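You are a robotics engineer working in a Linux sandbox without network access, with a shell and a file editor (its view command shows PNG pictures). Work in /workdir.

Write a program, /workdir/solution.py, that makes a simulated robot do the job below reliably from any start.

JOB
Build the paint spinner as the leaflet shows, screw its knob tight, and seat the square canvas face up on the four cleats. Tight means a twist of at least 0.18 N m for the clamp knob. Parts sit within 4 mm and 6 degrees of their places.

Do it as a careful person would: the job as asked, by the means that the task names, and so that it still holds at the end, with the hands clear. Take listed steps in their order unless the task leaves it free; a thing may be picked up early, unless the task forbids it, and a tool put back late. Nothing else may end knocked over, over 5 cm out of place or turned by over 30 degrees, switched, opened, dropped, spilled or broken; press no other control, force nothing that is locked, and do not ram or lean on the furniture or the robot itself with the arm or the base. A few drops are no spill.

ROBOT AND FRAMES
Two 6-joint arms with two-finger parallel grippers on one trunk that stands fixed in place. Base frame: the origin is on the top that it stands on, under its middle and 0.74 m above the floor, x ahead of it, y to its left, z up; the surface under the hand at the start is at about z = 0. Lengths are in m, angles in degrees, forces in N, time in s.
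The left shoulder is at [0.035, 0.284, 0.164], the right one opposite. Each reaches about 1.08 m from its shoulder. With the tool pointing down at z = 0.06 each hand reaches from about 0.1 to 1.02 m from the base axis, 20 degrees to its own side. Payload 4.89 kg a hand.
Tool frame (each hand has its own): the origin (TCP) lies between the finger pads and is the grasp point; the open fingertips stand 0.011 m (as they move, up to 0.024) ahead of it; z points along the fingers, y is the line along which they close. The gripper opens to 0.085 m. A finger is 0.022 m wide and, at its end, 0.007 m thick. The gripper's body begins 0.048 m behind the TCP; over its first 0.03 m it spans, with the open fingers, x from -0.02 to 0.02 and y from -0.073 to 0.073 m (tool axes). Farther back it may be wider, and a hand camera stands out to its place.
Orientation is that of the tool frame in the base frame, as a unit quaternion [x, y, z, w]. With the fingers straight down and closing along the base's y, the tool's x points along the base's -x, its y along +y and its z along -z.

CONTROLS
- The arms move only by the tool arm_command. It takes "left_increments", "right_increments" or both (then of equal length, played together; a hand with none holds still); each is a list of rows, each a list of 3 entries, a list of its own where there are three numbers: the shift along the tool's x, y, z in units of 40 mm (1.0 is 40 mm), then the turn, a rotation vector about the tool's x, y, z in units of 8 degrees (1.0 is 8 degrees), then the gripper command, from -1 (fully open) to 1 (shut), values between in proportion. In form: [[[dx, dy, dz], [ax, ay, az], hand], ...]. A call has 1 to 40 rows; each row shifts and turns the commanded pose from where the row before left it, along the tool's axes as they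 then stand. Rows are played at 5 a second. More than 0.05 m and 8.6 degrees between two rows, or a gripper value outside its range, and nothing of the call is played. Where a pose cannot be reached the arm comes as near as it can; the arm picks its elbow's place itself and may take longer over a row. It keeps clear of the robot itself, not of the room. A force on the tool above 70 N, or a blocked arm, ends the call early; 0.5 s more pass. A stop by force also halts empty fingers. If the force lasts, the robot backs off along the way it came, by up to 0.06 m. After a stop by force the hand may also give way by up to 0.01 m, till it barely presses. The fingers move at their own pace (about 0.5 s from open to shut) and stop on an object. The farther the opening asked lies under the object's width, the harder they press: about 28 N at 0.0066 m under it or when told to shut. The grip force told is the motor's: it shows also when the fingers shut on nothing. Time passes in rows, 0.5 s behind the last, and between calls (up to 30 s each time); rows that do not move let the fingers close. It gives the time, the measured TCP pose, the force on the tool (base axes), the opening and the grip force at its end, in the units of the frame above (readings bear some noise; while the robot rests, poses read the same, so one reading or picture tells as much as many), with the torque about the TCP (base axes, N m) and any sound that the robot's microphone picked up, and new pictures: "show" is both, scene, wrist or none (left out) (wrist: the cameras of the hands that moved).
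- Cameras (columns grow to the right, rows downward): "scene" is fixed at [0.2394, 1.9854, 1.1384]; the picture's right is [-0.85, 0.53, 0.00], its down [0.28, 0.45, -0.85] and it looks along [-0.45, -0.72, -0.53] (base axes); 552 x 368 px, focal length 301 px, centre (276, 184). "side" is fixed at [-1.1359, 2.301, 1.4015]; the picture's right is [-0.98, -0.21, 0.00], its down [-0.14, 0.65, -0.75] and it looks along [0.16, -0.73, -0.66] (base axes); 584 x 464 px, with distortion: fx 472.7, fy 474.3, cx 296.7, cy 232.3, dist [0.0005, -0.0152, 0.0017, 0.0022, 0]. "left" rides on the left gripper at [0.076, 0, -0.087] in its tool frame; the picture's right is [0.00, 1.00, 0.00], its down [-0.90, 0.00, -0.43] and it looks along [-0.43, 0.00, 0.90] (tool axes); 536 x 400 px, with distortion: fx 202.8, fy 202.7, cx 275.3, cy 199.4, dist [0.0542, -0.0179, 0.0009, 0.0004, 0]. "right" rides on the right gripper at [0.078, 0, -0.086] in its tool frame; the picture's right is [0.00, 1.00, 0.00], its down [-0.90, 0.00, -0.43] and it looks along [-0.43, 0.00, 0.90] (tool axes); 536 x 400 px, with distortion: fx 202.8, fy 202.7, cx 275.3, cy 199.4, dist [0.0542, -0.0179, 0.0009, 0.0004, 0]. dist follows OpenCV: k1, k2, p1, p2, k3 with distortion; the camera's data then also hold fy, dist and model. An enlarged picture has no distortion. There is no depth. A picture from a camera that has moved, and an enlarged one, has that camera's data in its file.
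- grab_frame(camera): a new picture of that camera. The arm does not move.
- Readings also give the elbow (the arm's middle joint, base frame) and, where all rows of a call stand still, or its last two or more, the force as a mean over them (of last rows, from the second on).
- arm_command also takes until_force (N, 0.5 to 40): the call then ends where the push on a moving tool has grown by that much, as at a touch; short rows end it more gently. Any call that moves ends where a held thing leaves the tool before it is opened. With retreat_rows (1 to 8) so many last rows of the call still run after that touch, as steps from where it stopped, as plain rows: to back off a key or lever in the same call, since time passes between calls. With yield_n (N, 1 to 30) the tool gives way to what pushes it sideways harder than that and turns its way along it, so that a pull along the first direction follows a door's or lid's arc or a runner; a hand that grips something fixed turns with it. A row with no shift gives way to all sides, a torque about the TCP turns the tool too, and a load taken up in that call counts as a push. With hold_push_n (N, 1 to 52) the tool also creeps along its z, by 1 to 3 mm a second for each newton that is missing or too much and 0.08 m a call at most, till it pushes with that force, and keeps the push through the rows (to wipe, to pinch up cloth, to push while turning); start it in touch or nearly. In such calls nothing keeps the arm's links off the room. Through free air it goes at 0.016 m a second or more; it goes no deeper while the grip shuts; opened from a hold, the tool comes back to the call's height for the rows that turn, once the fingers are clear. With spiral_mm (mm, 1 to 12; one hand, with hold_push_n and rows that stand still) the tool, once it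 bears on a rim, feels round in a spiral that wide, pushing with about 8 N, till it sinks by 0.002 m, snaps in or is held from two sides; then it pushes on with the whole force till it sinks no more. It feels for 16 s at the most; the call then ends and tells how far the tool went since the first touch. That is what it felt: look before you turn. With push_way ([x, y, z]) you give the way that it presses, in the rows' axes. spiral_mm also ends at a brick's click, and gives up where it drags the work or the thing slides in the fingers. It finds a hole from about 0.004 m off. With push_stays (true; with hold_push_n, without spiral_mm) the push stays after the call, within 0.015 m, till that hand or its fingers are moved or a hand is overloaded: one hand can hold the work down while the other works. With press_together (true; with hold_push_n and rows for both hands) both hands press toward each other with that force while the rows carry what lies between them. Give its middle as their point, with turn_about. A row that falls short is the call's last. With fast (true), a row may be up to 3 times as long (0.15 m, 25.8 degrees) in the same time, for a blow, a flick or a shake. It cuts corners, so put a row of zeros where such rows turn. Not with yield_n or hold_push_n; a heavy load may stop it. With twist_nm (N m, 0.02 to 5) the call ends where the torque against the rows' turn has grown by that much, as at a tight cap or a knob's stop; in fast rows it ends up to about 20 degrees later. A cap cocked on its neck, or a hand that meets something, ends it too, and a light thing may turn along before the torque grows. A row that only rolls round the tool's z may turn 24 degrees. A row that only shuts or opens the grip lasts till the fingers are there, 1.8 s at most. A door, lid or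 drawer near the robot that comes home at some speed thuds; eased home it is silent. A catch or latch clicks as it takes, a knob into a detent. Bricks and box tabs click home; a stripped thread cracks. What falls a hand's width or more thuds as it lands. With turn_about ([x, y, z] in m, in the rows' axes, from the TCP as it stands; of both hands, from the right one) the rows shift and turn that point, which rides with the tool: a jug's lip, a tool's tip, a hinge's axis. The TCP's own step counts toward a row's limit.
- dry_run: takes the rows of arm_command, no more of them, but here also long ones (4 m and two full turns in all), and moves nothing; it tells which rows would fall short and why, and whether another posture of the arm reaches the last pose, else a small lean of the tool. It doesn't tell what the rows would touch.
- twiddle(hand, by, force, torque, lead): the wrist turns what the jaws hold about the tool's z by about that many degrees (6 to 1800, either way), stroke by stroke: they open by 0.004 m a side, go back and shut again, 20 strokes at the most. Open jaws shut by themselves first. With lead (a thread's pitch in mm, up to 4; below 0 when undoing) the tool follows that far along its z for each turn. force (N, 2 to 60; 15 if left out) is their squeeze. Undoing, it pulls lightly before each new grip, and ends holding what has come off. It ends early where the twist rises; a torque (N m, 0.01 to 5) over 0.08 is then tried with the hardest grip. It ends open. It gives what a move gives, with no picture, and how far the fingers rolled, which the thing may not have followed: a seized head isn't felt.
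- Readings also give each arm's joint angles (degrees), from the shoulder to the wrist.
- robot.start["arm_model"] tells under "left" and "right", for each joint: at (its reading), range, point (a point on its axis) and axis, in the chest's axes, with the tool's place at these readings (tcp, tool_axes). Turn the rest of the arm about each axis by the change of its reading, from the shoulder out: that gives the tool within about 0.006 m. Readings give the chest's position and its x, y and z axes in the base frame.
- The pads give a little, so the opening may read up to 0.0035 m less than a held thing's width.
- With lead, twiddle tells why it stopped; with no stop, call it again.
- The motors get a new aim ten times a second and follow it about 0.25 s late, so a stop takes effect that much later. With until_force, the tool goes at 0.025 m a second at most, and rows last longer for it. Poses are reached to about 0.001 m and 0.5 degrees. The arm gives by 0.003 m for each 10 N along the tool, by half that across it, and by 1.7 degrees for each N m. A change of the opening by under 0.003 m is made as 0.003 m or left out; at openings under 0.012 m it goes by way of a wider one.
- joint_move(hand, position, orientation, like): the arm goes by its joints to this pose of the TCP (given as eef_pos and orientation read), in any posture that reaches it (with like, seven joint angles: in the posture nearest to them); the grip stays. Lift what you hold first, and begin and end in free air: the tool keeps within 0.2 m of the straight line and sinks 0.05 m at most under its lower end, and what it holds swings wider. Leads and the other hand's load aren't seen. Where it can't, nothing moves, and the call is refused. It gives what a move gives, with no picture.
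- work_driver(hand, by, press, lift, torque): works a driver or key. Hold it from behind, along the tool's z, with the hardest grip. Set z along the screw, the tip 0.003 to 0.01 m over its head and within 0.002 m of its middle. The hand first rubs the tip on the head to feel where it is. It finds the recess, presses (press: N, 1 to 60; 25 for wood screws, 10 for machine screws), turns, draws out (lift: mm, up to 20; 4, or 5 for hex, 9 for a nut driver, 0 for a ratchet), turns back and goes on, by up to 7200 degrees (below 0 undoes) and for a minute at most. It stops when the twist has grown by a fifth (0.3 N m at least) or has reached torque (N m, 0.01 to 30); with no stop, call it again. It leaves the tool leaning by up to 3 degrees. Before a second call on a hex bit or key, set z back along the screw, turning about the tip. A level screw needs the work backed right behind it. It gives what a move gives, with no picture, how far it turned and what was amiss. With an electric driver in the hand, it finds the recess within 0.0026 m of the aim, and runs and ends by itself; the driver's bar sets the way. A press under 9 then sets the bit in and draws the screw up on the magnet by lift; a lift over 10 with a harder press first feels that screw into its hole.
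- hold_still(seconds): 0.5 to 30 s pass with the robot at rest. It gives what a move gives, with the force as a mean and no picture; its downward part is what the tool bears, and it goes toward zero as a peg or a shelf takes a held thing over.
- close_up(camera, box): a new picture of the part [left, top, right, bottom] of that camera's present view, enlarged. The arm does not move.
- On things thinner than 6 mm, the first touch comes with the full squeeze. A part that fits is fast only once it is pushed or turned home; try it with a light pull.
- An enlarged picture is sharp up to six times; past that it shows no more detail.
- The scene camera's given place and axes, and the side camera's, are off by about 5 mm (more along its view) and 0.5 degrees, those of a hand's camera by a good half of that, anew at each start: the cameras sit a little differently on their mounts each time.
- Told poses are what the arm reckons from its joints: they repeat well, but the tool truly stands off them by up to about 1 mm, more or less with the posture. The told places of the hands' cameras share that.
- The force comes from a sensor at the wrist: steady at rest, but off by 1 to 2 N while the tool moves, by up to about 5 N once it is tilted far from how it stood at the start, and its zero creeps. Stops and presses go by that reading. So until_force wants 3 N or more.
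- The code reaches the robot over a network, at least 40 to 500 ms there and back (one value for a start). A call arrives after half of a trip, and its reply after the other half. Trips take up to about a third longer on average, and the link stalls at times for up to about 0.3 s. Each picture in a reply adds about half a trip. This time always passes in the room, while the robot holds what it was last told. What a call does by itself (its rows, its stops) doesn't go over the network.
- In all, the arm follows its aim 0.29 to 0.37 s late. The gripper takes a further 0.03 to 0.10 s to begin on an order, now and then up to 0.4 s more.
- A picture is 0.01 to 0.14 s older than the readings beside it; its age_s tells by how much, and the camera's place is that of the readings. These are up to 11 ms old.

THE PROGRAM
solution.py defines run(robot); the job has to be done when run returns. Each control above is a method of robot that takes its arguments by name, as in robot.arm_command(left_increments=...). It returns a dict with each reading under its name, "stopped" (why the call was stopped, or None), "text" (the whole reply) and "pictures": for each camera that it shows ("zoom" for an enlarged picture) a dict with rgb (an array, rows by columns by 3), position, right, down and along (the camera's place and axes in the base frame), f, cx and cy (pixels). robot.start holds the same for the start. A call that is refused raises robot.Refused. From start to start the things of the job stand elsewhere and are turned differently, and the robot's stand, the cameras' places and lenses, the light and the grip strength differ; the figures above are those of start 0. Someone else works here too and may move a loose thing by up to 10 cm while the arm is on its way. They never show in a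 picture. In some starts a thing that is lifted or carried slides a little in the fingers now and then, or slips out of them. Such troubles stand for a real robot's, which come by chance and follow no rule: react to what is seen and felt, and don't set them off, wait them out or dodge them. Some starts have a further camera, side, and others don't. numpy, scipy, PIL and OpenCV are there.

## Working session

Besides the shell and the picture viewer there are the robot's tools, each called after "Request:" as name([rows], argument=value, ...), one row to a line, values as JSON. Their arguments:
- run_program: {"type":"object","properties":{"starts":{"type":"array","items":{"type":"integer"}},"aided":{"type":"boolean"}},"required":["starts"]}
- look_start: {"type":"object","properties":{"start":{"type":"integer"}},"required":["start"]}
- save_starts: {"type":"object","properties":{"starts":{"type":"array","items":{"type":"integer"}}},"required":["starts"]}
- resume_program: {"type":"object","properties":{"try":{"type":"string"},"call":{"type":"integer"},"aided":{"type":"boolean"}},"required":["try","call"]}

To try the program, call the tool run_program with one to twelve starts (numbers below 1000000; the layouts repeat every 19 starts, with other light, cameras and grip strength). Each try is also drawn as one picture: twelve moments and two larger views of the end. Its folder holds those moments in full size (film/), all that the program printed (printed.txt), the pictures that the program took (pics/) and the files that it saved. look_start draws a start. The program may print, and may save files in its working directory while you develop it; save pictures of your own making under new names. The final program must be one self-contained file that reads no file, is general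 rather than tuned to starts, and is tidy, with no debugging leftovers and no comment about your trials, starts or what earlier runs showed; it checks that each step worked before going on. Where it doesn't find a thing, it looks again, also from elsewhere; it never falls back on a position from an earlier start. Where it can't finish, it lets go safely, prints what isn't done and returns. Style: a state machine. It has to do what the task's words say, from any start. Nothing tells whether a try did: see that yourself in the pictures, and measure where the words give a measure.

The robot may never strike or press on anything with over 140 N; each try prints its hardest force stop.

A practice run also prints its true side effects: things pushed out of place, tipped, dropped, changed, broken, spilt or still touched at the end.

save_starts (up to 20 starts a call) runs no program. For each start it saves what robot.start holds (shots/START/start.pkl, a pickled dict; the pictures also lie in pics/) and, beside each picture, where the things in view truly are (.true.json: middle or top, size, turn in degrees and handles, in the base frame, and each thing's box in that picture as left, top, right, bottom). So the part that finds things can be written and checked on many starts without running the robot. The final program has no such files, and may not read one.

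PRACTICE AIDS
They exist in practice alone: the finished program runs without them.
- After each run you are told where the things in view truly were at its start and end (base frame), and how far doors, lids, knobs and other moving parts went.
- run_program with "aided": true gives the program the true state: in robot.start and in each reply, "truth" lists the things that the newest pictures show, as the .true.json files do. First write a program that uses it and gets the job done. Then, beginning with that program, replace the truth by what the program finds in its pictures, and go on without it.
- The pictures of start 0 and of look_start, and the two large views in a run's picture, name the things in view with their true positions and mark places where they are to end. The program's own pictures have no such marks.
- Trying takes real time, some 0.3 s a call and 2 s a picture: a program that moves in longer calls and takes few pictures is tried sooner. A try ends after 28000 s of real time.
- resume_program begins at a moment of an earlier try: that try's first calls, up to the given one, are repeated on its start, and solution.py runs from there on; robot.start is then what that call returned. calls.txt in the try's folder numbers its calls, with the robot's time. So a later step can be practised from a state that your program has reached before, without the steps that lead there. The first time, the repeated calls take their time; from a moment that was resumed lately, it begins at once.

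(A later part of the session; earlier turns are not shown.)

```bash
cd /workdir && cat src/g_plan.py
```

```text
# ---------------------------------------------------------------------------------------- planning

FAR = 0.03                          # gaps wider than this need not be known
TRAVEL_FLOOR = 0.085                # the hands travel above every loose part
HAND_SPHERES = np.array([(0, side * y, z, r) for side in (-1, 1) for y, z, r in ((30, 0, 30), (38, -40, 38), (33, -80, 42))]
                        + [(82, 0, -98, 26), (50, 0, -118, 22), (-33, 0, -100, 36)]) * MM
PARKS = [np.array([swivel, lift, bend, lift + bend, 90.0, -15.0])
         for swivel in (-25, -50, -75, -105, 10, 45, 80) for lift, bend in ((-22, 80), (-36, 100), (-18, 50))]
SIDEWAYS_EXIT = 0.035               # how far the fingers draw back off the canvas before they rise
OVERLOOKS = ((0.22, 20), (0.28, 20), (0.28, 0), (0.3, 40))       # distance from the spinner, pitch
UNDERLOOKS = ((0.2, 52), (0.2, 64), (0.28, 52), (0.2, 42))       # from here the cleats show under the canvas


class Space:
    """A set of things to keep clear of."""

    def __init__(self, things):
        solids = [(solid, thing.pose) for thing in things for solid in thing.shape.solids]
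        self.planes = [solid.planes @ inverse(place) for solid, place in solids]
        self.low, self.high = (np.array([bound(apply(place, solid.corners), 0) for solid, place in solids]).reshape(-1, 3)
                               for bound in (np.min, np.max))

    def gap(self, points, radii=0.0):
        radii = np.broadcast_to(radii, len(points))
        gap, pad = FAR, FAR + radii.max()
        for k in np.flatnonzero(np.all((self.low < points.max(0) + pad) & (self.high > points.min(0) - pad), axis=1)):
            near = np.all((points > self.low[k] - pad) & (points < self.high[k] + pad), axis=1)
            if near.any():
                gap = min(gap, ((points[near] @ self.planes[k][:, :3].T + self.planes[k][:, 3]).max(1) - radii[near]).min())
        return gap


def sphere_gap(a, b):
    return (cdist(a[:, :3], b[:, :3]) - a[:, 3:] - b[:, 3]).min()


def hand_points(tool, opening):
    return apply(tool, np.vstack([fingers_at(tool, opening).shape.skin, WRIST.skin]))


class Posture:
    """An arm at certain joint angles, as spheres."""

    def __init__(self, arm, q):
        self.arm, self.q, self.tool = arm, q, arm.model.forward(q)
        self.branch = 1 if q[4] >= 0 else -1
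        self.inner, self.outer = arm.model.spheres(q)
        self.hand = np.c_[apply(self.tool, HAND_SPHERES[:, :3]), HAND_SPHERES[:, 3]]
        self.spheres = np.vstack([self.inner, self.outer, self.hand])

    @staticmethod
    def at(arm, tool, branch=1):
        """The posture for a pose of the tool, or None if there is none that steers well."""
        q = arm.model.solve(tool, branch)
        return Posture(arm, q) if q is not None and 11 < abs(q[4]) < 165 else None

    @staticmethod
    def of(arm):
        return Posture.at(arm, arm.aim, arm.branch) or Posture(arm, arm.joints)

    def shifted(self, by):
        return Posture.at(self.arm, shifted(self.tool, by), self.branch)

    def room(self, space):
        """How far the links keep clear of the space, and the arm of itself."""
        links = np.vstack([self.inner[10:], self.outer])
        return min(sphere_gap(np.vstack([self.outer[9:], self.hand]), self.inner[:21]) - 0.018,
                   sphere_gap(np.vstack([self.outer[-4:], self.hand]), self.outer[:9]),
                   space.gap(links[:, :3], links[:, 3]))

    def is_clear(self, space):
        return self.room(space) > 0.012

    def meets(self, other, margin=0.024):
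        return sphere_gap(self.spheres, other.spheres) < margin

    @property
    def eye(self):
        return apply(self.tool, self.arm.camera.mount[:3, 3])

    def sight(self, point, radius):
        """Spheres that fill the camera's view of so much around a point."""
        return np.c_[np.linspace(self.eye, point, 8), np.linspace(0, radius, 8)]

    def steps_to(self, other):
        return max(np.abs(other.q - self.q).max() / 6, norm(other.tool[:3, 3] - self.tool[:3, 3]) / 0.028)

    @property
    def strain(self):
        """How awkward it is: near a joint's limit, folded up, stretched out, singular or across."""
        bend, wrist, roll = self.q[2], abs(self.q[4]), abs(self.q[5])
        return (max(bend - 143, 0) / 10 + max(55 - bend, 0) / 25 + max(30 - wrist, wrist - 150, 0) / 8
                + max(roll - 140, 0) / 20 + roll / 600 + 3 * max(-self.arm.model.side * self.tool[1, 3] - 0.1, 0))


class Router:
    """Finds the way of an arm, with what it holds, from one pose in free air to another."""

    chance = np.random.default_rng(0)

    def __init__(self, scene, arm):
        self.arm = arm
        self.space = Space(scene.obstacles(arm.load))
        self.load = apply(arm.grip, arm.load.shape.skin) if arm.load else np.zeros((1, 3))

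    def body(self, tool):
        return np.vstack([hand_points(tool, self.arm.width), apply(tool, self.load)])

    def load_spheres(self, posture):
        return np.insert(apply(posture.tool, self.load[::7]), 3, 0.02, axis=1)

    def slacks(self, posture, other):
        """By how much each gap is wider than a travelling arm needs; the first two are to the robot."""
        yield sphere_gap(posture.spheres, other.spheres) - 0.021
        yield sphere_gap(self.load_spheres(posture), np.vstack([other.spheres, posture.inner, posture.outer[:16]]))
        yield posture.room(self.space) - 0.01
        body = self.body(posture.tool)
        yield body[:, 2].min() - TRAVEL_FLOOR
        yield self.space.gap(body) - 0.018

    def has_room(self, posture, other):
        return min(itertools.islice(self.slacks(posture, other), 2)) > 0.002

    def viewpoint(self, tool):
        """The posture for a place to look from, if there is room for it."""
        posture = Posture.at(self.arm, tool)
        return posture if posture and posture.is_clear(self.space) and self.space.gap(self.body(tool)) > 0.015 else None

    def stops(self, start, goal):
        """Postures by way of which the arm might go: over both ends, and scattered between them."""
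        for end, height in itertools.product((start, goal), (0.03, 0.06, 0.1, 0.15, 0.22)):
            yield end.shifted(height * UP)
            yield end.shifted(0.5 * height * UP + self.chance.normal(0, 0.05, 3))
            yield end.shifted(0.2 * height * UP + self.chance.normal(0, 0.03, 3))
        for spread in np.linspace(5, 40, 60):
            q = self.chance.normal(start.q + (goal.q - start.q) * self.chance.uniform(0, 1, 6), spread)
            q[3] = q[1] + q[2] + self.chance.normal(0, spread)
            yield Posture.at(self.arm, shifted(self.arm.model.forward(q), 0.06 * UP), np.sign(q[4]))

    def route(self, start, goal, other):
        """Postures that lead from start to goal past the other arm's posture, or None."""
        ends = [(end, np.fromiter(self.slacks(end, other), float) - MM) for end in (start, goal)]

        def allows(posture):
            """Close to an end the gaps may be as narrow as they are there."""
            least = np.min([slacks + 0.5 * max(np.abs(posture.hand - end.hand)[:, :2].max() - 0.015, 0)
                            for end, slacks in ends], axis=0).clip(max=0)
            return (self.arm.model.solve(posture.tool, posture.branch) is not None
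                    and all(slack > bound for slack, bound in zip(self.slacks(posture, other), least)))

        def leg(a, b):
            angles = np.linspace(a.q, b.q, int(a.steps_to(b)) + 2)
            if all(allows(Posture(self.arm, angles[k])) for k in sorted(range(1, len(angles) - 1), key=lambda k: k % 3)):
                return [Posture(self.arm, q) for q in angles]
            return None

        direct = leg(start, goal)
        if direct:
            return direct
        ahead = [goal] + [stop for stop in self.stops(start, goal) if stop and allows(stop)]
        ways, way, length = [], [start], 0.0
        while goal in ahead:
            ways += [(length + way[-1].steps_to(stop) + 2, stop, way) for stop in ahead]
            ways.sort(key=lambda option: -option[0] - option[1].steps_to(goal))
            onward = None
            while not onward:
                if not ways:
                    return None
                length, stop, way = ways.pop()
                onward = stop in ahead and leg(way[-1], stop)
            way = way + onward
            ahead.remove(stop)
        return way


class Hold(NamedTuple):
    """A way to hold a part, in millimetres in its frame."""
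    width: float
    height: float                   # of the point between the pads
    lowest: float                   # how low the fingertips may go
    pitches: tuple                  # how far the hand may lean from the part's axis
    cost: float = 0.0
    along: float = 0.0              # where along an arm
    depth: float = 10.0             # how far the fingertips go past the point at most


SHALLOW, STEEP = (0, 10, 20, 30, 40, 50), (0, 10, 20, 30, 40, 50, 60, 75, 90, 105, 120)
ARM_HOLDS = [Hold(22, 6, 1.8, SHALLOW[:3], cost, side * x) for side in (-1, 1) for x, cost in ((43, 0), (58, 1), (79, 3))]
HOLDS = {BEARING: [Hold(31, 5, 1.8, SHALLOW)], KNOB: [Hold(35, 10, 2.5, SHALLOW)],
         WASHER: [Hold(31, 2, -2, SHALLOW), Hold(31, 3, 1.2, SHALLOW, 2)],
         HUB: [Hold(58, 29, 17, STEEP), Hold(8, 53, 44, STEEP, 1.5)], LOWER_ARM: ARM_HOLDS, UPPER_ARM: ARM_HOLDS,
         CLEAT: [Hold(27, 36.3, 23, STEEP), Hold(27, 36.3, 23, STEEP, 0.8, depth=5), Hold(10, 43, 39.3, SHALLOW, 2.5)]}


class Grasp(NamedTuple):
    tool: np.ndarray                # in the part's frame
    width: float
    cost: float
    leeway: float = 0.003           # by how much the fingers may close otherwise than to the width


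def grasp_at(point, closing, fingers, depth, width, cost, aside=0.0):
    """The grasp that has this point between the pads, `depth` behind the fingertips."""
    axes = np.column_stack([np.cross(closing, fingers), closing, fingers])
    return Grasp(pose(point - axes @ (aside, 0, fingertip_reach(width) - depth), axes), width, cost)


def corner_offset(pitch):
    """Leaning fingers hold a low thing so far off their middle, toward their lowest corner."""
    return -np.sign(pitch) * np.interp(abs(pitch), (0, 20, 30, 40), (0, 5, 5.5, 8.5))


def grasps(part):
    """The grasps in which a part keeps its pose as the fingers close."""
    if part.shape is CANVAS:
        top = max((heading(a) for a in range(0, 360, 90)), key=lambda way: part.pose[2, :3] @ way)
        return [grasp_at(CANVAS.middle + 0.065 * top + along * np.cross(UP, top), side * UP,
                         turn((0, 0, lean)) @ -top, 0.009, 0.017, abs(lean) / 40 + 30 * abs(along))
                for lean in range(-45, 46, 15) for side in (-1, 1) for along in (0, -0.015, 0.015)]
    level = azimuth_of(np.cross(part.pose[2, :3], UP))
    azimuths = (-90, 90) if part.shape in ARMS else level + np.arange(0, 360, 15)
    found = []
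    for hold, azimuth in itertools.product(HOLDS[part.shape], azimuths):
        for pitch in sorted({side * pitch for pitch in hold.pitches for side in (-1, 1)}):
            room, lean = hold.height - hold.lowest, np.radians(abs(pitch))
            aside = corner_offset(pitch) * (room < 10)
            depth = min((room - (11 - abs(aside)) * np.sin(lean)) / max(np.cos(lean), 0.01), hold.depth)
            if depth > 0:
                found.append(grasp_at(np.array([hold.along, 0, hold.height]) * MM, heading(azimuth),
                                      turn(pitch * heading(azimuth)) @ -UP, depth * MM, hold.width * MM,
                                      hold.cost + abs(pitch) / (15 if room < 10 else 60), aside * MM))
    return found


def pinches(part):
    """Rough grasps from any side, close to the ground, good for moving a part out of a tight spot."""
    azimuths = yaw_of(part.pose) + np.arange(0, 360, 180 if part.shape in ARMS else 20)
    found = []
    for azimuth, pitch, roll in itertools.product(azimuths, range(-45, 46, 15), (0, -12, 12)):
        axes = turn(roll * heading(azimuth)) @ tool_down(azimuth, pitch)
        across = (part.corners - part.middle) @ axes[:, 1]
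        grasp = grasp_at(part.middle + axes[:, 1] * (across.max() + across.min()) / 2, axes[:, 1], axes[:, 2], 0,
                         np.ptp(across), abs(roll) / 6 + 50 * np.ptp(across), corner_offset(pitch) * MM)
        lowest = min(fingers_at(grasp.tool, grasp.width + spare).corners[:, 2].min() for spare in (-0.015, 0.009))
        tool = shifted(grasp.tool, UP * (part.corners[:, 2].min() + 0.002 - lowest))
        found.append(grasp._replace(tool=inverse(part.pose) @ tool, leeway=grasp.width - 0.007))
    return [grasp for grasp in found if grasp.width < 0.075]


def lean_of(tool):
    return angle_between(tool[:3, 2], -UP)


def lean_cost(tool):
    lean = lean_of(tool)
    return lean / 25 + (lean / 45) ** 2


class Reach(NamedTuple):
    """How a hand comes in to a pose: from `hover` straight to `there`, with its fingers so far apart."""
    cost: float
    there: Posture
    hover: Posture
    opening: float


class Planner:
    """Chooses the arm, the grasp and the postures with which to take a part to one of some goals."""

    def __init__(self, scene, part, shunned=()):
        self.scene, self.part, self.shunned = scene, part, shunned
        self.everything = Space(scene.obstacles(part))
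        self.fixed = Space([scene.room, scene.board] + [thing for thing in scene.seats if thing is not part])
        self.loose = Space([scene.mast, scene.leaflets] + scene.known(part, *scene.seats))
        self.screens = [scene.mast, scene.leaflets] + scene.known(part, *scene.seats)

    def reach(self, arm, tool, back, openings, branch=1):
        postures = [Posture.at(arm, shifted(tool, k * back), branch) for k in (0, 1)]
        if not all(posture and posture.is_clear(self.everything) for posture in postures):
            return None
        cost = max(p.strain for p in postures) + lean_cost(tool)
        cost += sum(3 for hand, old in self.shunned if hand is arm and norm(turn_vector((inverse(old) @ tool)[:3, :3])) < 25
                    and norm(old[:3, 3] - tool[:3, 3]) < 0.04)
        options = []
        for rank, opening in enumerate(openings):
            points = hand_points(tool, opening)
            gap = min(self.loose.gap(points + k * back) for k in (0, 0.3, 0.65, 1))
            if gap > 0.003 and min(self.fixed.gap(points + k * back) for k in (0, 0.5, 1)) > 0.001:
                options.append(Reach(cost + 0.7 * rank + 4 * max(1 - gap / 0.014, 0) ** 2, *postures, opening))
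                if gap > 0.009:
                    break
        if not options:
            return None
        above = postures[1].shifted(0.07 * UP) or postures[1]
        for rank, park in enumerate(self.scene.parks[arm.other]):
            gap = min(sphere_gap(posture.spheres, park.spheres) for posture in (above, *postures))
            if gap > 0.024:
                best = min(options, key=lambda option: option.cost)
                return best._replace(cost=best.cost + 0.5 * (rank > 0) + (gap < 0.034))
        return None

    def sees(self, reach, point):
        return not any(screen.hides([point], reach.hover.eye, 0.008)
                       for screen in self.screens if screen.distance([point])[0] > 0.009)

    def pick(self, arm, grasp):
        tool = self.part.pose @ grasp.tool
        if lean_of(tool) > 62 or not Posture.at(arm, tool) or self.fixed.gap(hand_points(tool, grasp.width)) < 0.3 * MM:
            return None
        tip = apply(tool, (0, 0, fingertip_reach(grasp.width)))
        rise = self.part.corners[:, 2].max() - tip[2] + 0.03
        openings = [min(grasp.width + spare, FULL_OPENING) for spare in (0.018, 0.009)]
        for way in [UP] + [-tool[:3, 2]] * (lean_of(tool) > 5):
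            reach = self.reach(arm, tool, way * rise / max(way[2], 0.7), openings)
            if reach and abs(way @ tool[:3, 1]) < 0.12:
                return reach._replace(cost=reach.cost + grasp.cost + 5 * (not self.sees(reach, self.part.middle)))
        return None

    def put(self, arm, grip, width, goals, rise, budget=np.inf):
        """The best way to bring the part, held at `grip`, down onto one of the goals."""
        tools = [goal @ inverse(grip) for goal in goals]
        level_canvas = self.part.shape is CANVAS and tilt_of(goals[0]) < 45
        branches = (1, -1) if level_canvas else (1,)
        options = [(self.skew_cost(goal, tool), Posture.at(arm, tool, branch))
                   for goal, tool in zip(goals, tools) for branch in branches if self.skew_cost(goal, tool) < budget]
        best = None
        for skew, posture in sorted((o for o in options if o[1]), key=lambda o: round(o[0] + o[1].strain, 1)):
            if skew + posture.strain + lean_cost(posture.tool) + 0.1 > budget:
                break
            reach = self.reach(arm, posture.tool, rise * UP, [width + 0.01], posture.branch)
            if reach and skew + reach.cost < budget and (not level_canvas or self.watch_posts(reach)):
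                budget = skew + reach.cost
                best = reach._replace(cost=budget)
        return best

    def viewpoints(self, stances):
        """Postures in which a hand's camera faces the spinner from these distances and pitches, the best first."""
        found = []
        for arm in self.scene.parks:
            router = Router(self.scene, arm)
            for (rank, (distance, pitch)), yaw in itertools.product(enumerate(stances), range(0, 360, 20)):
                posture = router.viewpoint(pose(self.scene.top, tool_down(yaw, pitch)) @ pose((-0.042, 0, -distance)))
                if posture:
                    found.append((0.5 * rank + posture.strain, posture))
        return [posture for _, posture in sorted(found, key=lambda option: option[0])]

    def overlooks(self):
        return self.viewpoints(OVERLOOKS)

    def beside(self, put):
        """Where the hand that has put the canvas down draws back to, before it rises."""
        tool = put.there.tool @ pose(-SIDEWAYS_EXIT * UP)
        return self.reach(put.there.arm, tool, 0.04 * UP, [put.opening], put.there.branch)

    def watch_posts(self, put):
        """Where the other hand can watch while this one puts the canvas down."""
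        away = self.beside(put)
        busy = away and np.vstack([posture.spheres for posture in (put.there, put.hover, away.there, away.hover)])
        return [post for post in self.overlooks if away and post.arm is not put.there.arm
                and sphere_gap(post.sight(self.scene.top, 0.07)[:-2], busy) > 0 and sphere_gap(post.spheres, busy) > 0.03]

    def skew_cost(self, goal, tool):
        """A cleat is aimed best with the fingers closing along the cross's arm, which swings aside but cannot slide."""
        askew = abs(wrap(azimuth_of(goal[:3, 3] - self.scene.spinner[:3, 3]) - azimuth_of(tool[:3, 1]), 180))
        return max(askew - 8, 0) / 15 if self.part.shape is CLEAT else 0.0

    def transfer(self, choice, goals, rise, budget):
        """The grasp of this choice and the two reaches that cost least, or None."""
        options = [(grasp.cost + lean_cost(self.part.pose @ grasp.tool) + lean_cost(goals[0] @ grasp.tool), grasp)
                   for grasp in choice if goals and lean_of(goals[0] @ grasp.tool) < 92]
        best = None
        for least, grasp in sorted(options, key=lambda option: option[0]):
            if least + 0.4 > budget:
                break
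            for arm in self.scene.parks:
                pick = self.pick(arm, grasp)
                put = pick and self.put(arm, inverse(grasp.tool), grasp.width, goals, rise, budget - pick.cost)
                if put:
                    best, budget = (grasp, pick, put), pick.cost + put.cost
        return best

    def stations(self):
        """Ways for one hand to come down over the knob while the other straddles an end of the cross, the best first."""
        spinner, options = self.scene.spinner, []
        over_knob = apply(spinner, (0, 0, 0.092 + fingertip_reach(0.035)))
        for arm in self.scene.parks:
            rolls = [pose(over_knob, tool_down(yaw)) for yaw in range(0, 360, 20)]
            workers = list(filter(None, (self.reach(arm, tool, 0.07 * UP, [0.05]) for tool in rolls)))
            swept = [worker.there.shifted(z * UP) for worker in workers for z in (-0.008, 0.03, 0.07)]
            for azimuth, pitch, lean in itertools.product(range(0, 360, 90), (35, 45, 60), range(-30, 31, 15)):
                end = spinner @ upright(0.107 * heading(azimuth) + 0.072 * UP, azimuth) @ pose(rotation=turn((lean, 0, 0)))
                tool = end @ pose(-0.005 * UP, tool_down(180, pitch)) @ pose(-0.023 * UP)
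                helper = workers and self.reach(arm.other, tool, -0.05 * tool[:3, 2], [0.045])
                if not helper:
                    continue
                gap = min(sphere_gap(helper.there.spheres, posture.spheres) for posture in swept if posture)
                free = [worker for worker in workers if not helper.hover.meets(worker.hover)]
                if gap > 0.005 and free:
                    worker = min(free, key=lambda worker: worker.cost)
                    options.append((worker.cost + helper.cost + abs(lean) / 15 + 2 * (gap < 0.02), worker, helper))
        return [option[1:] for option in sorted(options, key=lambda option: option[0])]
```

```bash
cd /workdir && cat src/h_pilot.py; cat dev/t_stray.py
```

```text
# --------------------------------------------------------------------------------- moving and looking

class Pilot:
    """Brings the arms from place to place without touching anything."""

    def __init__(self, scene):
        self.scene = scene

    def choose_parks(self, arms):
        space = Space([self.scene.room, self.scene.mast, self.scene.leaflets])
        for arm in arms:
            self.scene.parks[arm] = [park for park in (Posture(arm, q) for q in PARKS)
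                                     if park.is_clear(space) and space.gap(park.hand[:, :3], park.hand[:, 3]) > 0.02]

    @staticmethod
    def follow(routes):
        """Moves along the routes in turn; tells whether there were any."""
        for route in routes or ():
            for singular, steps in itertools.groupby(zip(route, route[1:]), lambda step: min(abs(p.q[4]) for p in step) < 10):
                postures = [posture for _, posture in steps]
                if singular:
                    postures[-1].arm.swing_to(postures[-1].tool, postures[-1].q)
                else:
                    postures[-1].arm.glide(*[posture.tool for posture in postures], step=0.045)
        return bool(routes)

    def routes(self, start, waiting, goal, then=(), make_room=True):
        """The route on which the other arm makes room and the route to the goal, or None."""
        router, other_router = Router(self.scene, goal.arm), Router(self.scene, goal.arm.other)
        parks = (park for park in [waiting] + self.scene.parks.get(goal.arm.other, []) * make_room
                 if all(router.has_room(posture, park) for posture in (goal, *then))
                 and (park is waiting or other_router.has_room(park, start)))
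        for park in itertools.islice(parks, 5):
            way = router.route(start, goal, park)
            aside = way and ([park] if park is waiting else other_router.route(waiting, park, start))
            if aside:
                return [aside, way]
        return None

    def go(self, goal, then=(), make_room=True):
        """Moves an arm to a posture, with room for those in `then`; tells whether there was a way."""
        return self.follow(self.routes(Posture.of(goal.arm), Posture.of(goal.arm.other), goal, then, make_room))

    def routes_for_both(self, *goals):
        """The routes on which both arms get to their postures, in whichever order there is a way, or None."""
        for first, second in itertools.permutations(goals):
            routes = self.routes(Posture.of(first.arm), Posture.of(second.arm), first)
            more = routes and self.routes(routes[0][-1], first, second, make_room=False)
            if more:
                return routes + more
        return None

    def park(self, arm):
        return any(self.go(park, make_room=False) for park in self.scene.parks.get(arm, []))

    def make_way(self, arm, spheres, margin=0.0):
        """Takes this arm and its load away from these spheres; tells whether they are clear of them."""
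        def gap(posture):
            return sphere_gap(np.vstack([posture.spheres, router.load_spheres(posture)]), spheres) - margin

        router, here, other = Router(self.scene, arm), Posture.of(arm), Posture.of(arm.other)
        if gap(here) > 0:
            return True
        nearby = [here.shifted(0.2 * heading(azimuth) + 0.03 * UP) for azimuth in range(0, 360, 30) if arm.load]
        places = [place for place in nearby if place and min(router.slacks(place, other)) > 0]
        places += sorted(self.scene.parks[arm], key=gap, reverse=True)[:6]
        return any(self.go(place, make_room=False) for place in places if gap(place) > 0)

    def take_post(self, post):
        """Goes to where an empty hand has a free view of the spinner; tells whether it got there."""
        return not post.arm.load and self.go(post) and self.make_way(post.arm.other, post.sight(self.scene.top, 0.08))

    def travel(self, goal, *then):
        if not (self.go(goal, then) or self.park(goal.arm) and self.go(goal, then)):
            raise Trouble(f"there is no free way for the {goal.arm.name} arm")

    def visit(self, arm, tool):
        """Goes to a place to look from, if there is room for it."""
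        posture = Router(self.scene, arm).viewpoint(tool)
        return bool(posture) and self.go(posture)


LOOKOUTS = ((0.47, 0.33, -12), (0.34, 0.33, -30), (0.27, 0.08, -25), (0.45, 0.08, -12))     # x, y, pitch
FURTHER_LOOKOUTS = ((0.52, 0.2, 5), (0.5, 0.5, 0), (0.36, 0.52, -15), (0.25, 0.2, -15), (0.52, -0.03, 5))
SPINDLE_VIEWS = ((0, (70, 0, 200)), (-100, (50, 70, 170)), (-100, (10, 0, 120)),    # yaw, the tip in the tool frame
                 (0, (20, 0, 60)), (100, (10, 0, 120)), (100, (50, -70, 170)))
CLEAT_PATCH = np.array([(9, y, z) for y in (-4, 0, 4) for z in (13.5, 15.5, 17.5)]) * MM      # low on its body


class Lookout:
    """Keeps the scene up to date with the hand cameras."""

    def __init__(self, rig, scene, pilot):
        self.arms, self.scene, self.pilot = rig.arms, scene, pilot

    @staticmethod
    def overhead(arm):
        return pose((0.42, 0.38 * arm.model.side, 0.36), tool_down())

    def sweep(self, lookouts, height=0.34):
        """Wide views of the table from these places, and from their mirror images."""
        views = []
        for arm in self.arms:
            if not arm.load:
                arm.jaws(FULL_OPENING)
            for x, y, pitch in lookouts:
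                if self.pilot.visit(arm, pose((x, y * arm.model.side, height), tool_down(0, pitch))):
                    views.append(arm.camera.look_wide())
            self.pilot.visit(arm, self.overhead(arm))
        return views

    def calibrate(self, arm):
        """Finds how the camera truly sits, by looking at the spindle's tip from several sides."""
        foot, camera, seen = self.scene.foot, arm.camera, []
        tip = apply(foot.pose, SPINDLE_TIP.middle)
        for yaw, offset in SPINDLE_VIEWS:
            rotation = tool_down(yaw - 45 * arm.model.side)
            if self.pilot.visit(arm, pose(tip - rotation @ offset * MM, rotation)):
                view = camera.look_at(tip, 0.015)
                guess = search(view, SPINDLE_TIP, search(view, FOOT, [foot.pose], 0.018), 0.004)[0]
                fit = Fit([view], SPINDLE_TIP, guess, (0.003, 0.003, 0.003, 0, 0, 0))
                if fit.share > 0.25:
                    seen.append((view, view.project(apply(fit.pose, SPINDLE_TIP.middle))))
        height = apply(self.scene.resting(FOOT, np.eye(3), foot.middle), SPINDLE_TIP.middle)[2]

        def misses(x):
            camera.correction = pose(x[3:6], turn(x[6:]))
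            errors = [(view.project(x[:3]) - pixel) * view.pixel_size(x[:3]) / (0.12 * MM) for view, pixel in seen]
            return np.r_[np.ravel(errors), x[3:6] / (3 * MM), x[6:] / 0.25, (x[2] - height) / (0.3 * MM)]

        best = least_squares(misses, np.r_[tip, np.zeros(6)], x_scale=[MM] * 6 + [0.1] * 3).x
        if np.abs(misses(best)).max() > 6 or len(seen) < 4:
            camera.correction, foot.pose = np.eye(4), None
            raise Trouble(f"the {arm.name} camera's views of the spindle disagree")
        self.scene.place_spinner(pose(best[:3] - SPINDLE_TIP.middle))

    def inspect(self, arm, part):
        """Takes a close look at a loose part; where it is not found there, a wide one from higher up."""
        scene, before = self.scene, part.pose
        view = arm.camera.look_at(part.corners, 0.012)
        value, place = scene.examine(view, part.shape, part.middle, yaw_of(before), 0.01, scene.known(part))
        if value > (0.5 if tilt_of(before) < 45 else LIKELY):
            part.pose = most_like(part.shape, place, before)
            return True
        self.pilot.visit(arm, shifted(arm.aim, 0.18 * UP))
        scene.find([arm.camera.look_wide()], [part])
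        return False

    @staticmethod
    def gauge(arm, watcher):
        """Measures how the held part lies between the fingers, with the camera of the watching hand."""
        part, tool, own = arm.load, arm.tool, watcher is arm
        near = part.corners.clip(tool[:3, 3] - 0.09, tool[:3, 3] + 0.09) if own else part.corners
        screens = [fingers_at(tool, arm.width), Thing(WRIST, tool)] * (not own)
        pads = tool @ pose((0, 0, 0.015))
        slid = [pads @ pose(slide * MM * UP, turn((0, angle, 0))) @ inverse(pads) @ part.pose
                for slide in (0, 7, 14, 21) for angle in range(-32, 33, 4)]
        best = view = None
        for margin, reach, guesses in ((0.006, 0, [part.pose]), (0, 0.008, [part.pose]), (0.025, 0.02, slid)):
            view = watcher.camera.look_at(near, margin + 0.009 * (not own)) if margin else view
            for guess in search(view, part.shape, guesses, reach, screens, keep=3, level=not own) if reach else guesses:
                fit = Fit([view], part.shape, guess, (0.002, 0.001, 0.002, 1, 3, 1), screens, axes=tool[:3, :3])
                best = fit if best is None or fit.share > best.share + 0.05 else best
            if reach and best.share > 0.55:
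                break
        if best.share < 0.35:
            raise Trouble(f"the {part.name} does not lie in the fingers as it should")
        part.pose, arm.grip = best.pose, inverse(tool) @ best.pose

    def peek(self, arm, group, radius):
        """A view of the spinner's middle, from a little aside if the hand or its load would hide the group."""
        def shown(tool):
            eye = apply(tool, arm.camera.mount[:3, 3])
            outline = group.outline(apply(inverse(spinner), eye))[0]
            outline = apply(spinner, outline[np.hypot(*outline.T[:2]) < radius + MM])
            screens = fingers_at(tool, arm.width), Thing(arm.load.shape, tool @ arm.grip)
            return 1 - np.any([screen.hides(outline, eye) for screen in screens], axis=0).mean()

        spinner, here = self.scene.spinner, arm.aim
        ring = apply(spinner, [radius * heading(azimuth) + (group.middle[2] + z) * UP
                               for azimuth in range(0, 360, 45) for z in (-0.005, 0.025)])
        if arm.load and shown(here) < 0.33:
            asides = [shifted(here, 0.07 * heading(azimuth)) for azimuth in range(0, 360, 45)]
            if any(self.pilot.visit(arm, aside) for aside in sorted(asides, key=shown)[:3:-1]):
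                view = arm.camera.look_at(ring, 0.003)
                arm.glide(here)
                return view
        return arm.camera.look_at(ring, 0.003)

    def locate(self, arm, *screens):
        """Measures where the spinner stands and how it is turned; it is trouble if it has moved far."""
        scene = self.scene
        parts = [part for part in scene.seats if part not in (scene.foot, scene.bearing)] or list(scene.seats)
        group = Group([Thing(part.shape, scene.seats[part]) for part in parts])
        view = self.peek(arm, group, 0.12 if scene.covered else 0.03 if arm.load and scene.lower not in parts else 0.08)
        screens = scene.known(arm.load, *parts) + view.load + list(screens)

        def fit_within(reach, yaws):
            guesses = [scene.spinner @ upright((0, 0, 0), yaw) for yaw in (yaws if scene.hub in parts else [0])]
            guess = search(view, group, guesses, reach, screens)[0]
            return Fit([view], group, guess, (0.003, 0.003, 0, 0, 0, 3 * (scene.hub in parts)), screens)

        near = far = fit_within(0.006, range(-6, 7, 2))
        if near.share < 0.45:
            far = fit_within(0.03, range(0, 360, 3))
        scene.lost = max(near.share, far.share) < 0.3
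        if scene.lost:
            raise Trouble("the spinner is not where it was")
        if far.share > near.share + 0.1:
            scene.place_spinner(far.pose)
            raise Trouble("the spinner has moved or turned")
        scene.place_spinner(near.pose)

    def overlook(self, posts):
        """Gives the arm that has taken the first of these posts that can be taken."""
        for post in posts:
            if self.pilot.take_post(post):
                return post.arm
        raise Trouble("no hand finds a place from which to overlook the spinner")

    def missing_cleats(self):
        """The cleats that were built in but do not show in low views under the canvas."""
        scene, missing = self.scene, []
        unseen = [cleat for cleat in scene.cleats if cleat in scene.seats]
        for post in Planner(scene, None).viewpoints(UNDERLOOKS):
            patches = {cleat: apply(upright(cleat.pose[:3, 3], azimuth_of(post.eye - cleat.middle)), CLEAT_PATCH)
                       for cleat in unseen}
            shown = [cleat for cleat in unseen if not any(thing.hides(patches[cleat], post.eye, 1.5 * MM).any()
                                                          for thing in scene.known(cleat) + [scene.mast])]
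            if shown and self.pilot.take_post(post):
                for cleat in shown:
                    view = post.arm.camera.look_at(patches[cleat], 0.03)
                    unseen.remove(cleat)
                    if sample(view.mask("red"), view.project(patches[cleat])[None]).mean() < 0.3:
                        missing.append(cleat)
        return missing

    def find_hole(self, arm, goal):
        """The goal of a cleat, moved to just where its hole shows; the hand steps aside if the cleat hides it."""
        place, here, screens = upright(np.r_[goal[:2, 3], self.scene.lower.pose[2, 3]]), arm.aim, [arm.load]
        for aside in (0, 0.025, -0.025):
            if not aside or self.pilot.visit(arm, shifted(here, aside * heading(azimuth_of(here[:3, 0])))):
                view = arm.camera.look_at(apply(place, HOLE.middle), 0.012)
                guess = search(view, HOLE, [place], 0.004, screens)[0]
                fit = Fit([view], HOLE, guess, (0.002, 0.002, 0, 0, 0, 0), screens)
                if fit.share > 0.4:
                    return shifted(goal, fit.pose[:3, 3] - place[:3, 3])
        return goal

    def is_seated(self, arm, part, seat):
        """Whether the part shows down on its seat; its pose becomes the one at which it shows, or None."""
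        shape, screens = part.shape, self.scene.known(part)
        guess = place = self.scene.spinner @ seat
        view = arm.camera.look_at(apply(place, shape.corners.clip(-0.08, 0.08)), 0.012)
        play = 0.002 if shape is CANVAS else 0.0005
        if shape is CANVAS:
            guess = search(view, shape, [place @ upright((0, 0, 0), yaw) for yaw in range(-45, 45)], 0.02, screens)[0]
        fits = [Fit([view], shape, shifted(guess, rise * MM * UP), (play, play, 0.002, 1, 1, 2), screens)
                for rise in (0, *range(-9 if shape is KNOB else 3, 30, 3))]
        fit = max(fits, key=lambda fit: fit.share + 0.08 * (fit is fits[0]))
        part.pose = fit.pose if fit.share > 0.45 else None
        miss = apply(fit.pose, shape.middle) - apply(place, shape.middle)
        return fit.share > 0.45 and norm(miss[:2]) < 0.005 and miss[2] < 0.0045 and tilt_of(fit.pose) < 5
import sys,time; sys.path.insert(0,'/workdir/dev')
from show import *
S=source(); ims=[]
for a in sys.argv[1:]:
    run,k=a.split(':'); R=load_views(rundir(run)); e=[e for e in events(rundir(run)) if e['kind']=='sweep' and e['v0']>=int(k)][0]
    V=[make_view(S,R[i]) for i in range(e['v0'],e['v1'])]; sc=scene_of(S,e['before']); sc.canvas.pose=None; t=time.time(); sc.find_canvas(V)
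    T=[t for v in V for t in v.rec['truth'] if t['name']=='square canvas'][0]; P=sc.canvas.pose
    print(a,len(V),'%.1fs'%(time.time()-t),T['centre'],T['tilt'],T['yaw'],'->',None if P is None else (((sc.canvas.middle-T['centre'])*1e3).round(1),round(S.tilt_of(P),1),round(S.yaw_of(P)),round(S.Fit(V,S.CANVAS,P,(1e-4,)*3+(.1,)*3,sc.known(sc.canvas)).share,2),round(S.Fit(V,S.FRAME,P,(1e-3,)*3+(0,)*3,sc.known(sc.canvas)).share,2)))
    v=min(V,key=lambda v:S.norm(v.project(np.array(T['centre']))-np.array(v.rgb.shape[1::-1])/2)); im=bgr(v)
    if P is not None: draw_outline(S,im,v,S.CANVAS,P); draw_outline(S,im,v,S.FRAME,P,(255,0,0))
    ims.append(label(im,a))
cv2.imwrite('/tmp/m.png',mont(ims,min(3,len(ims)),440))
```

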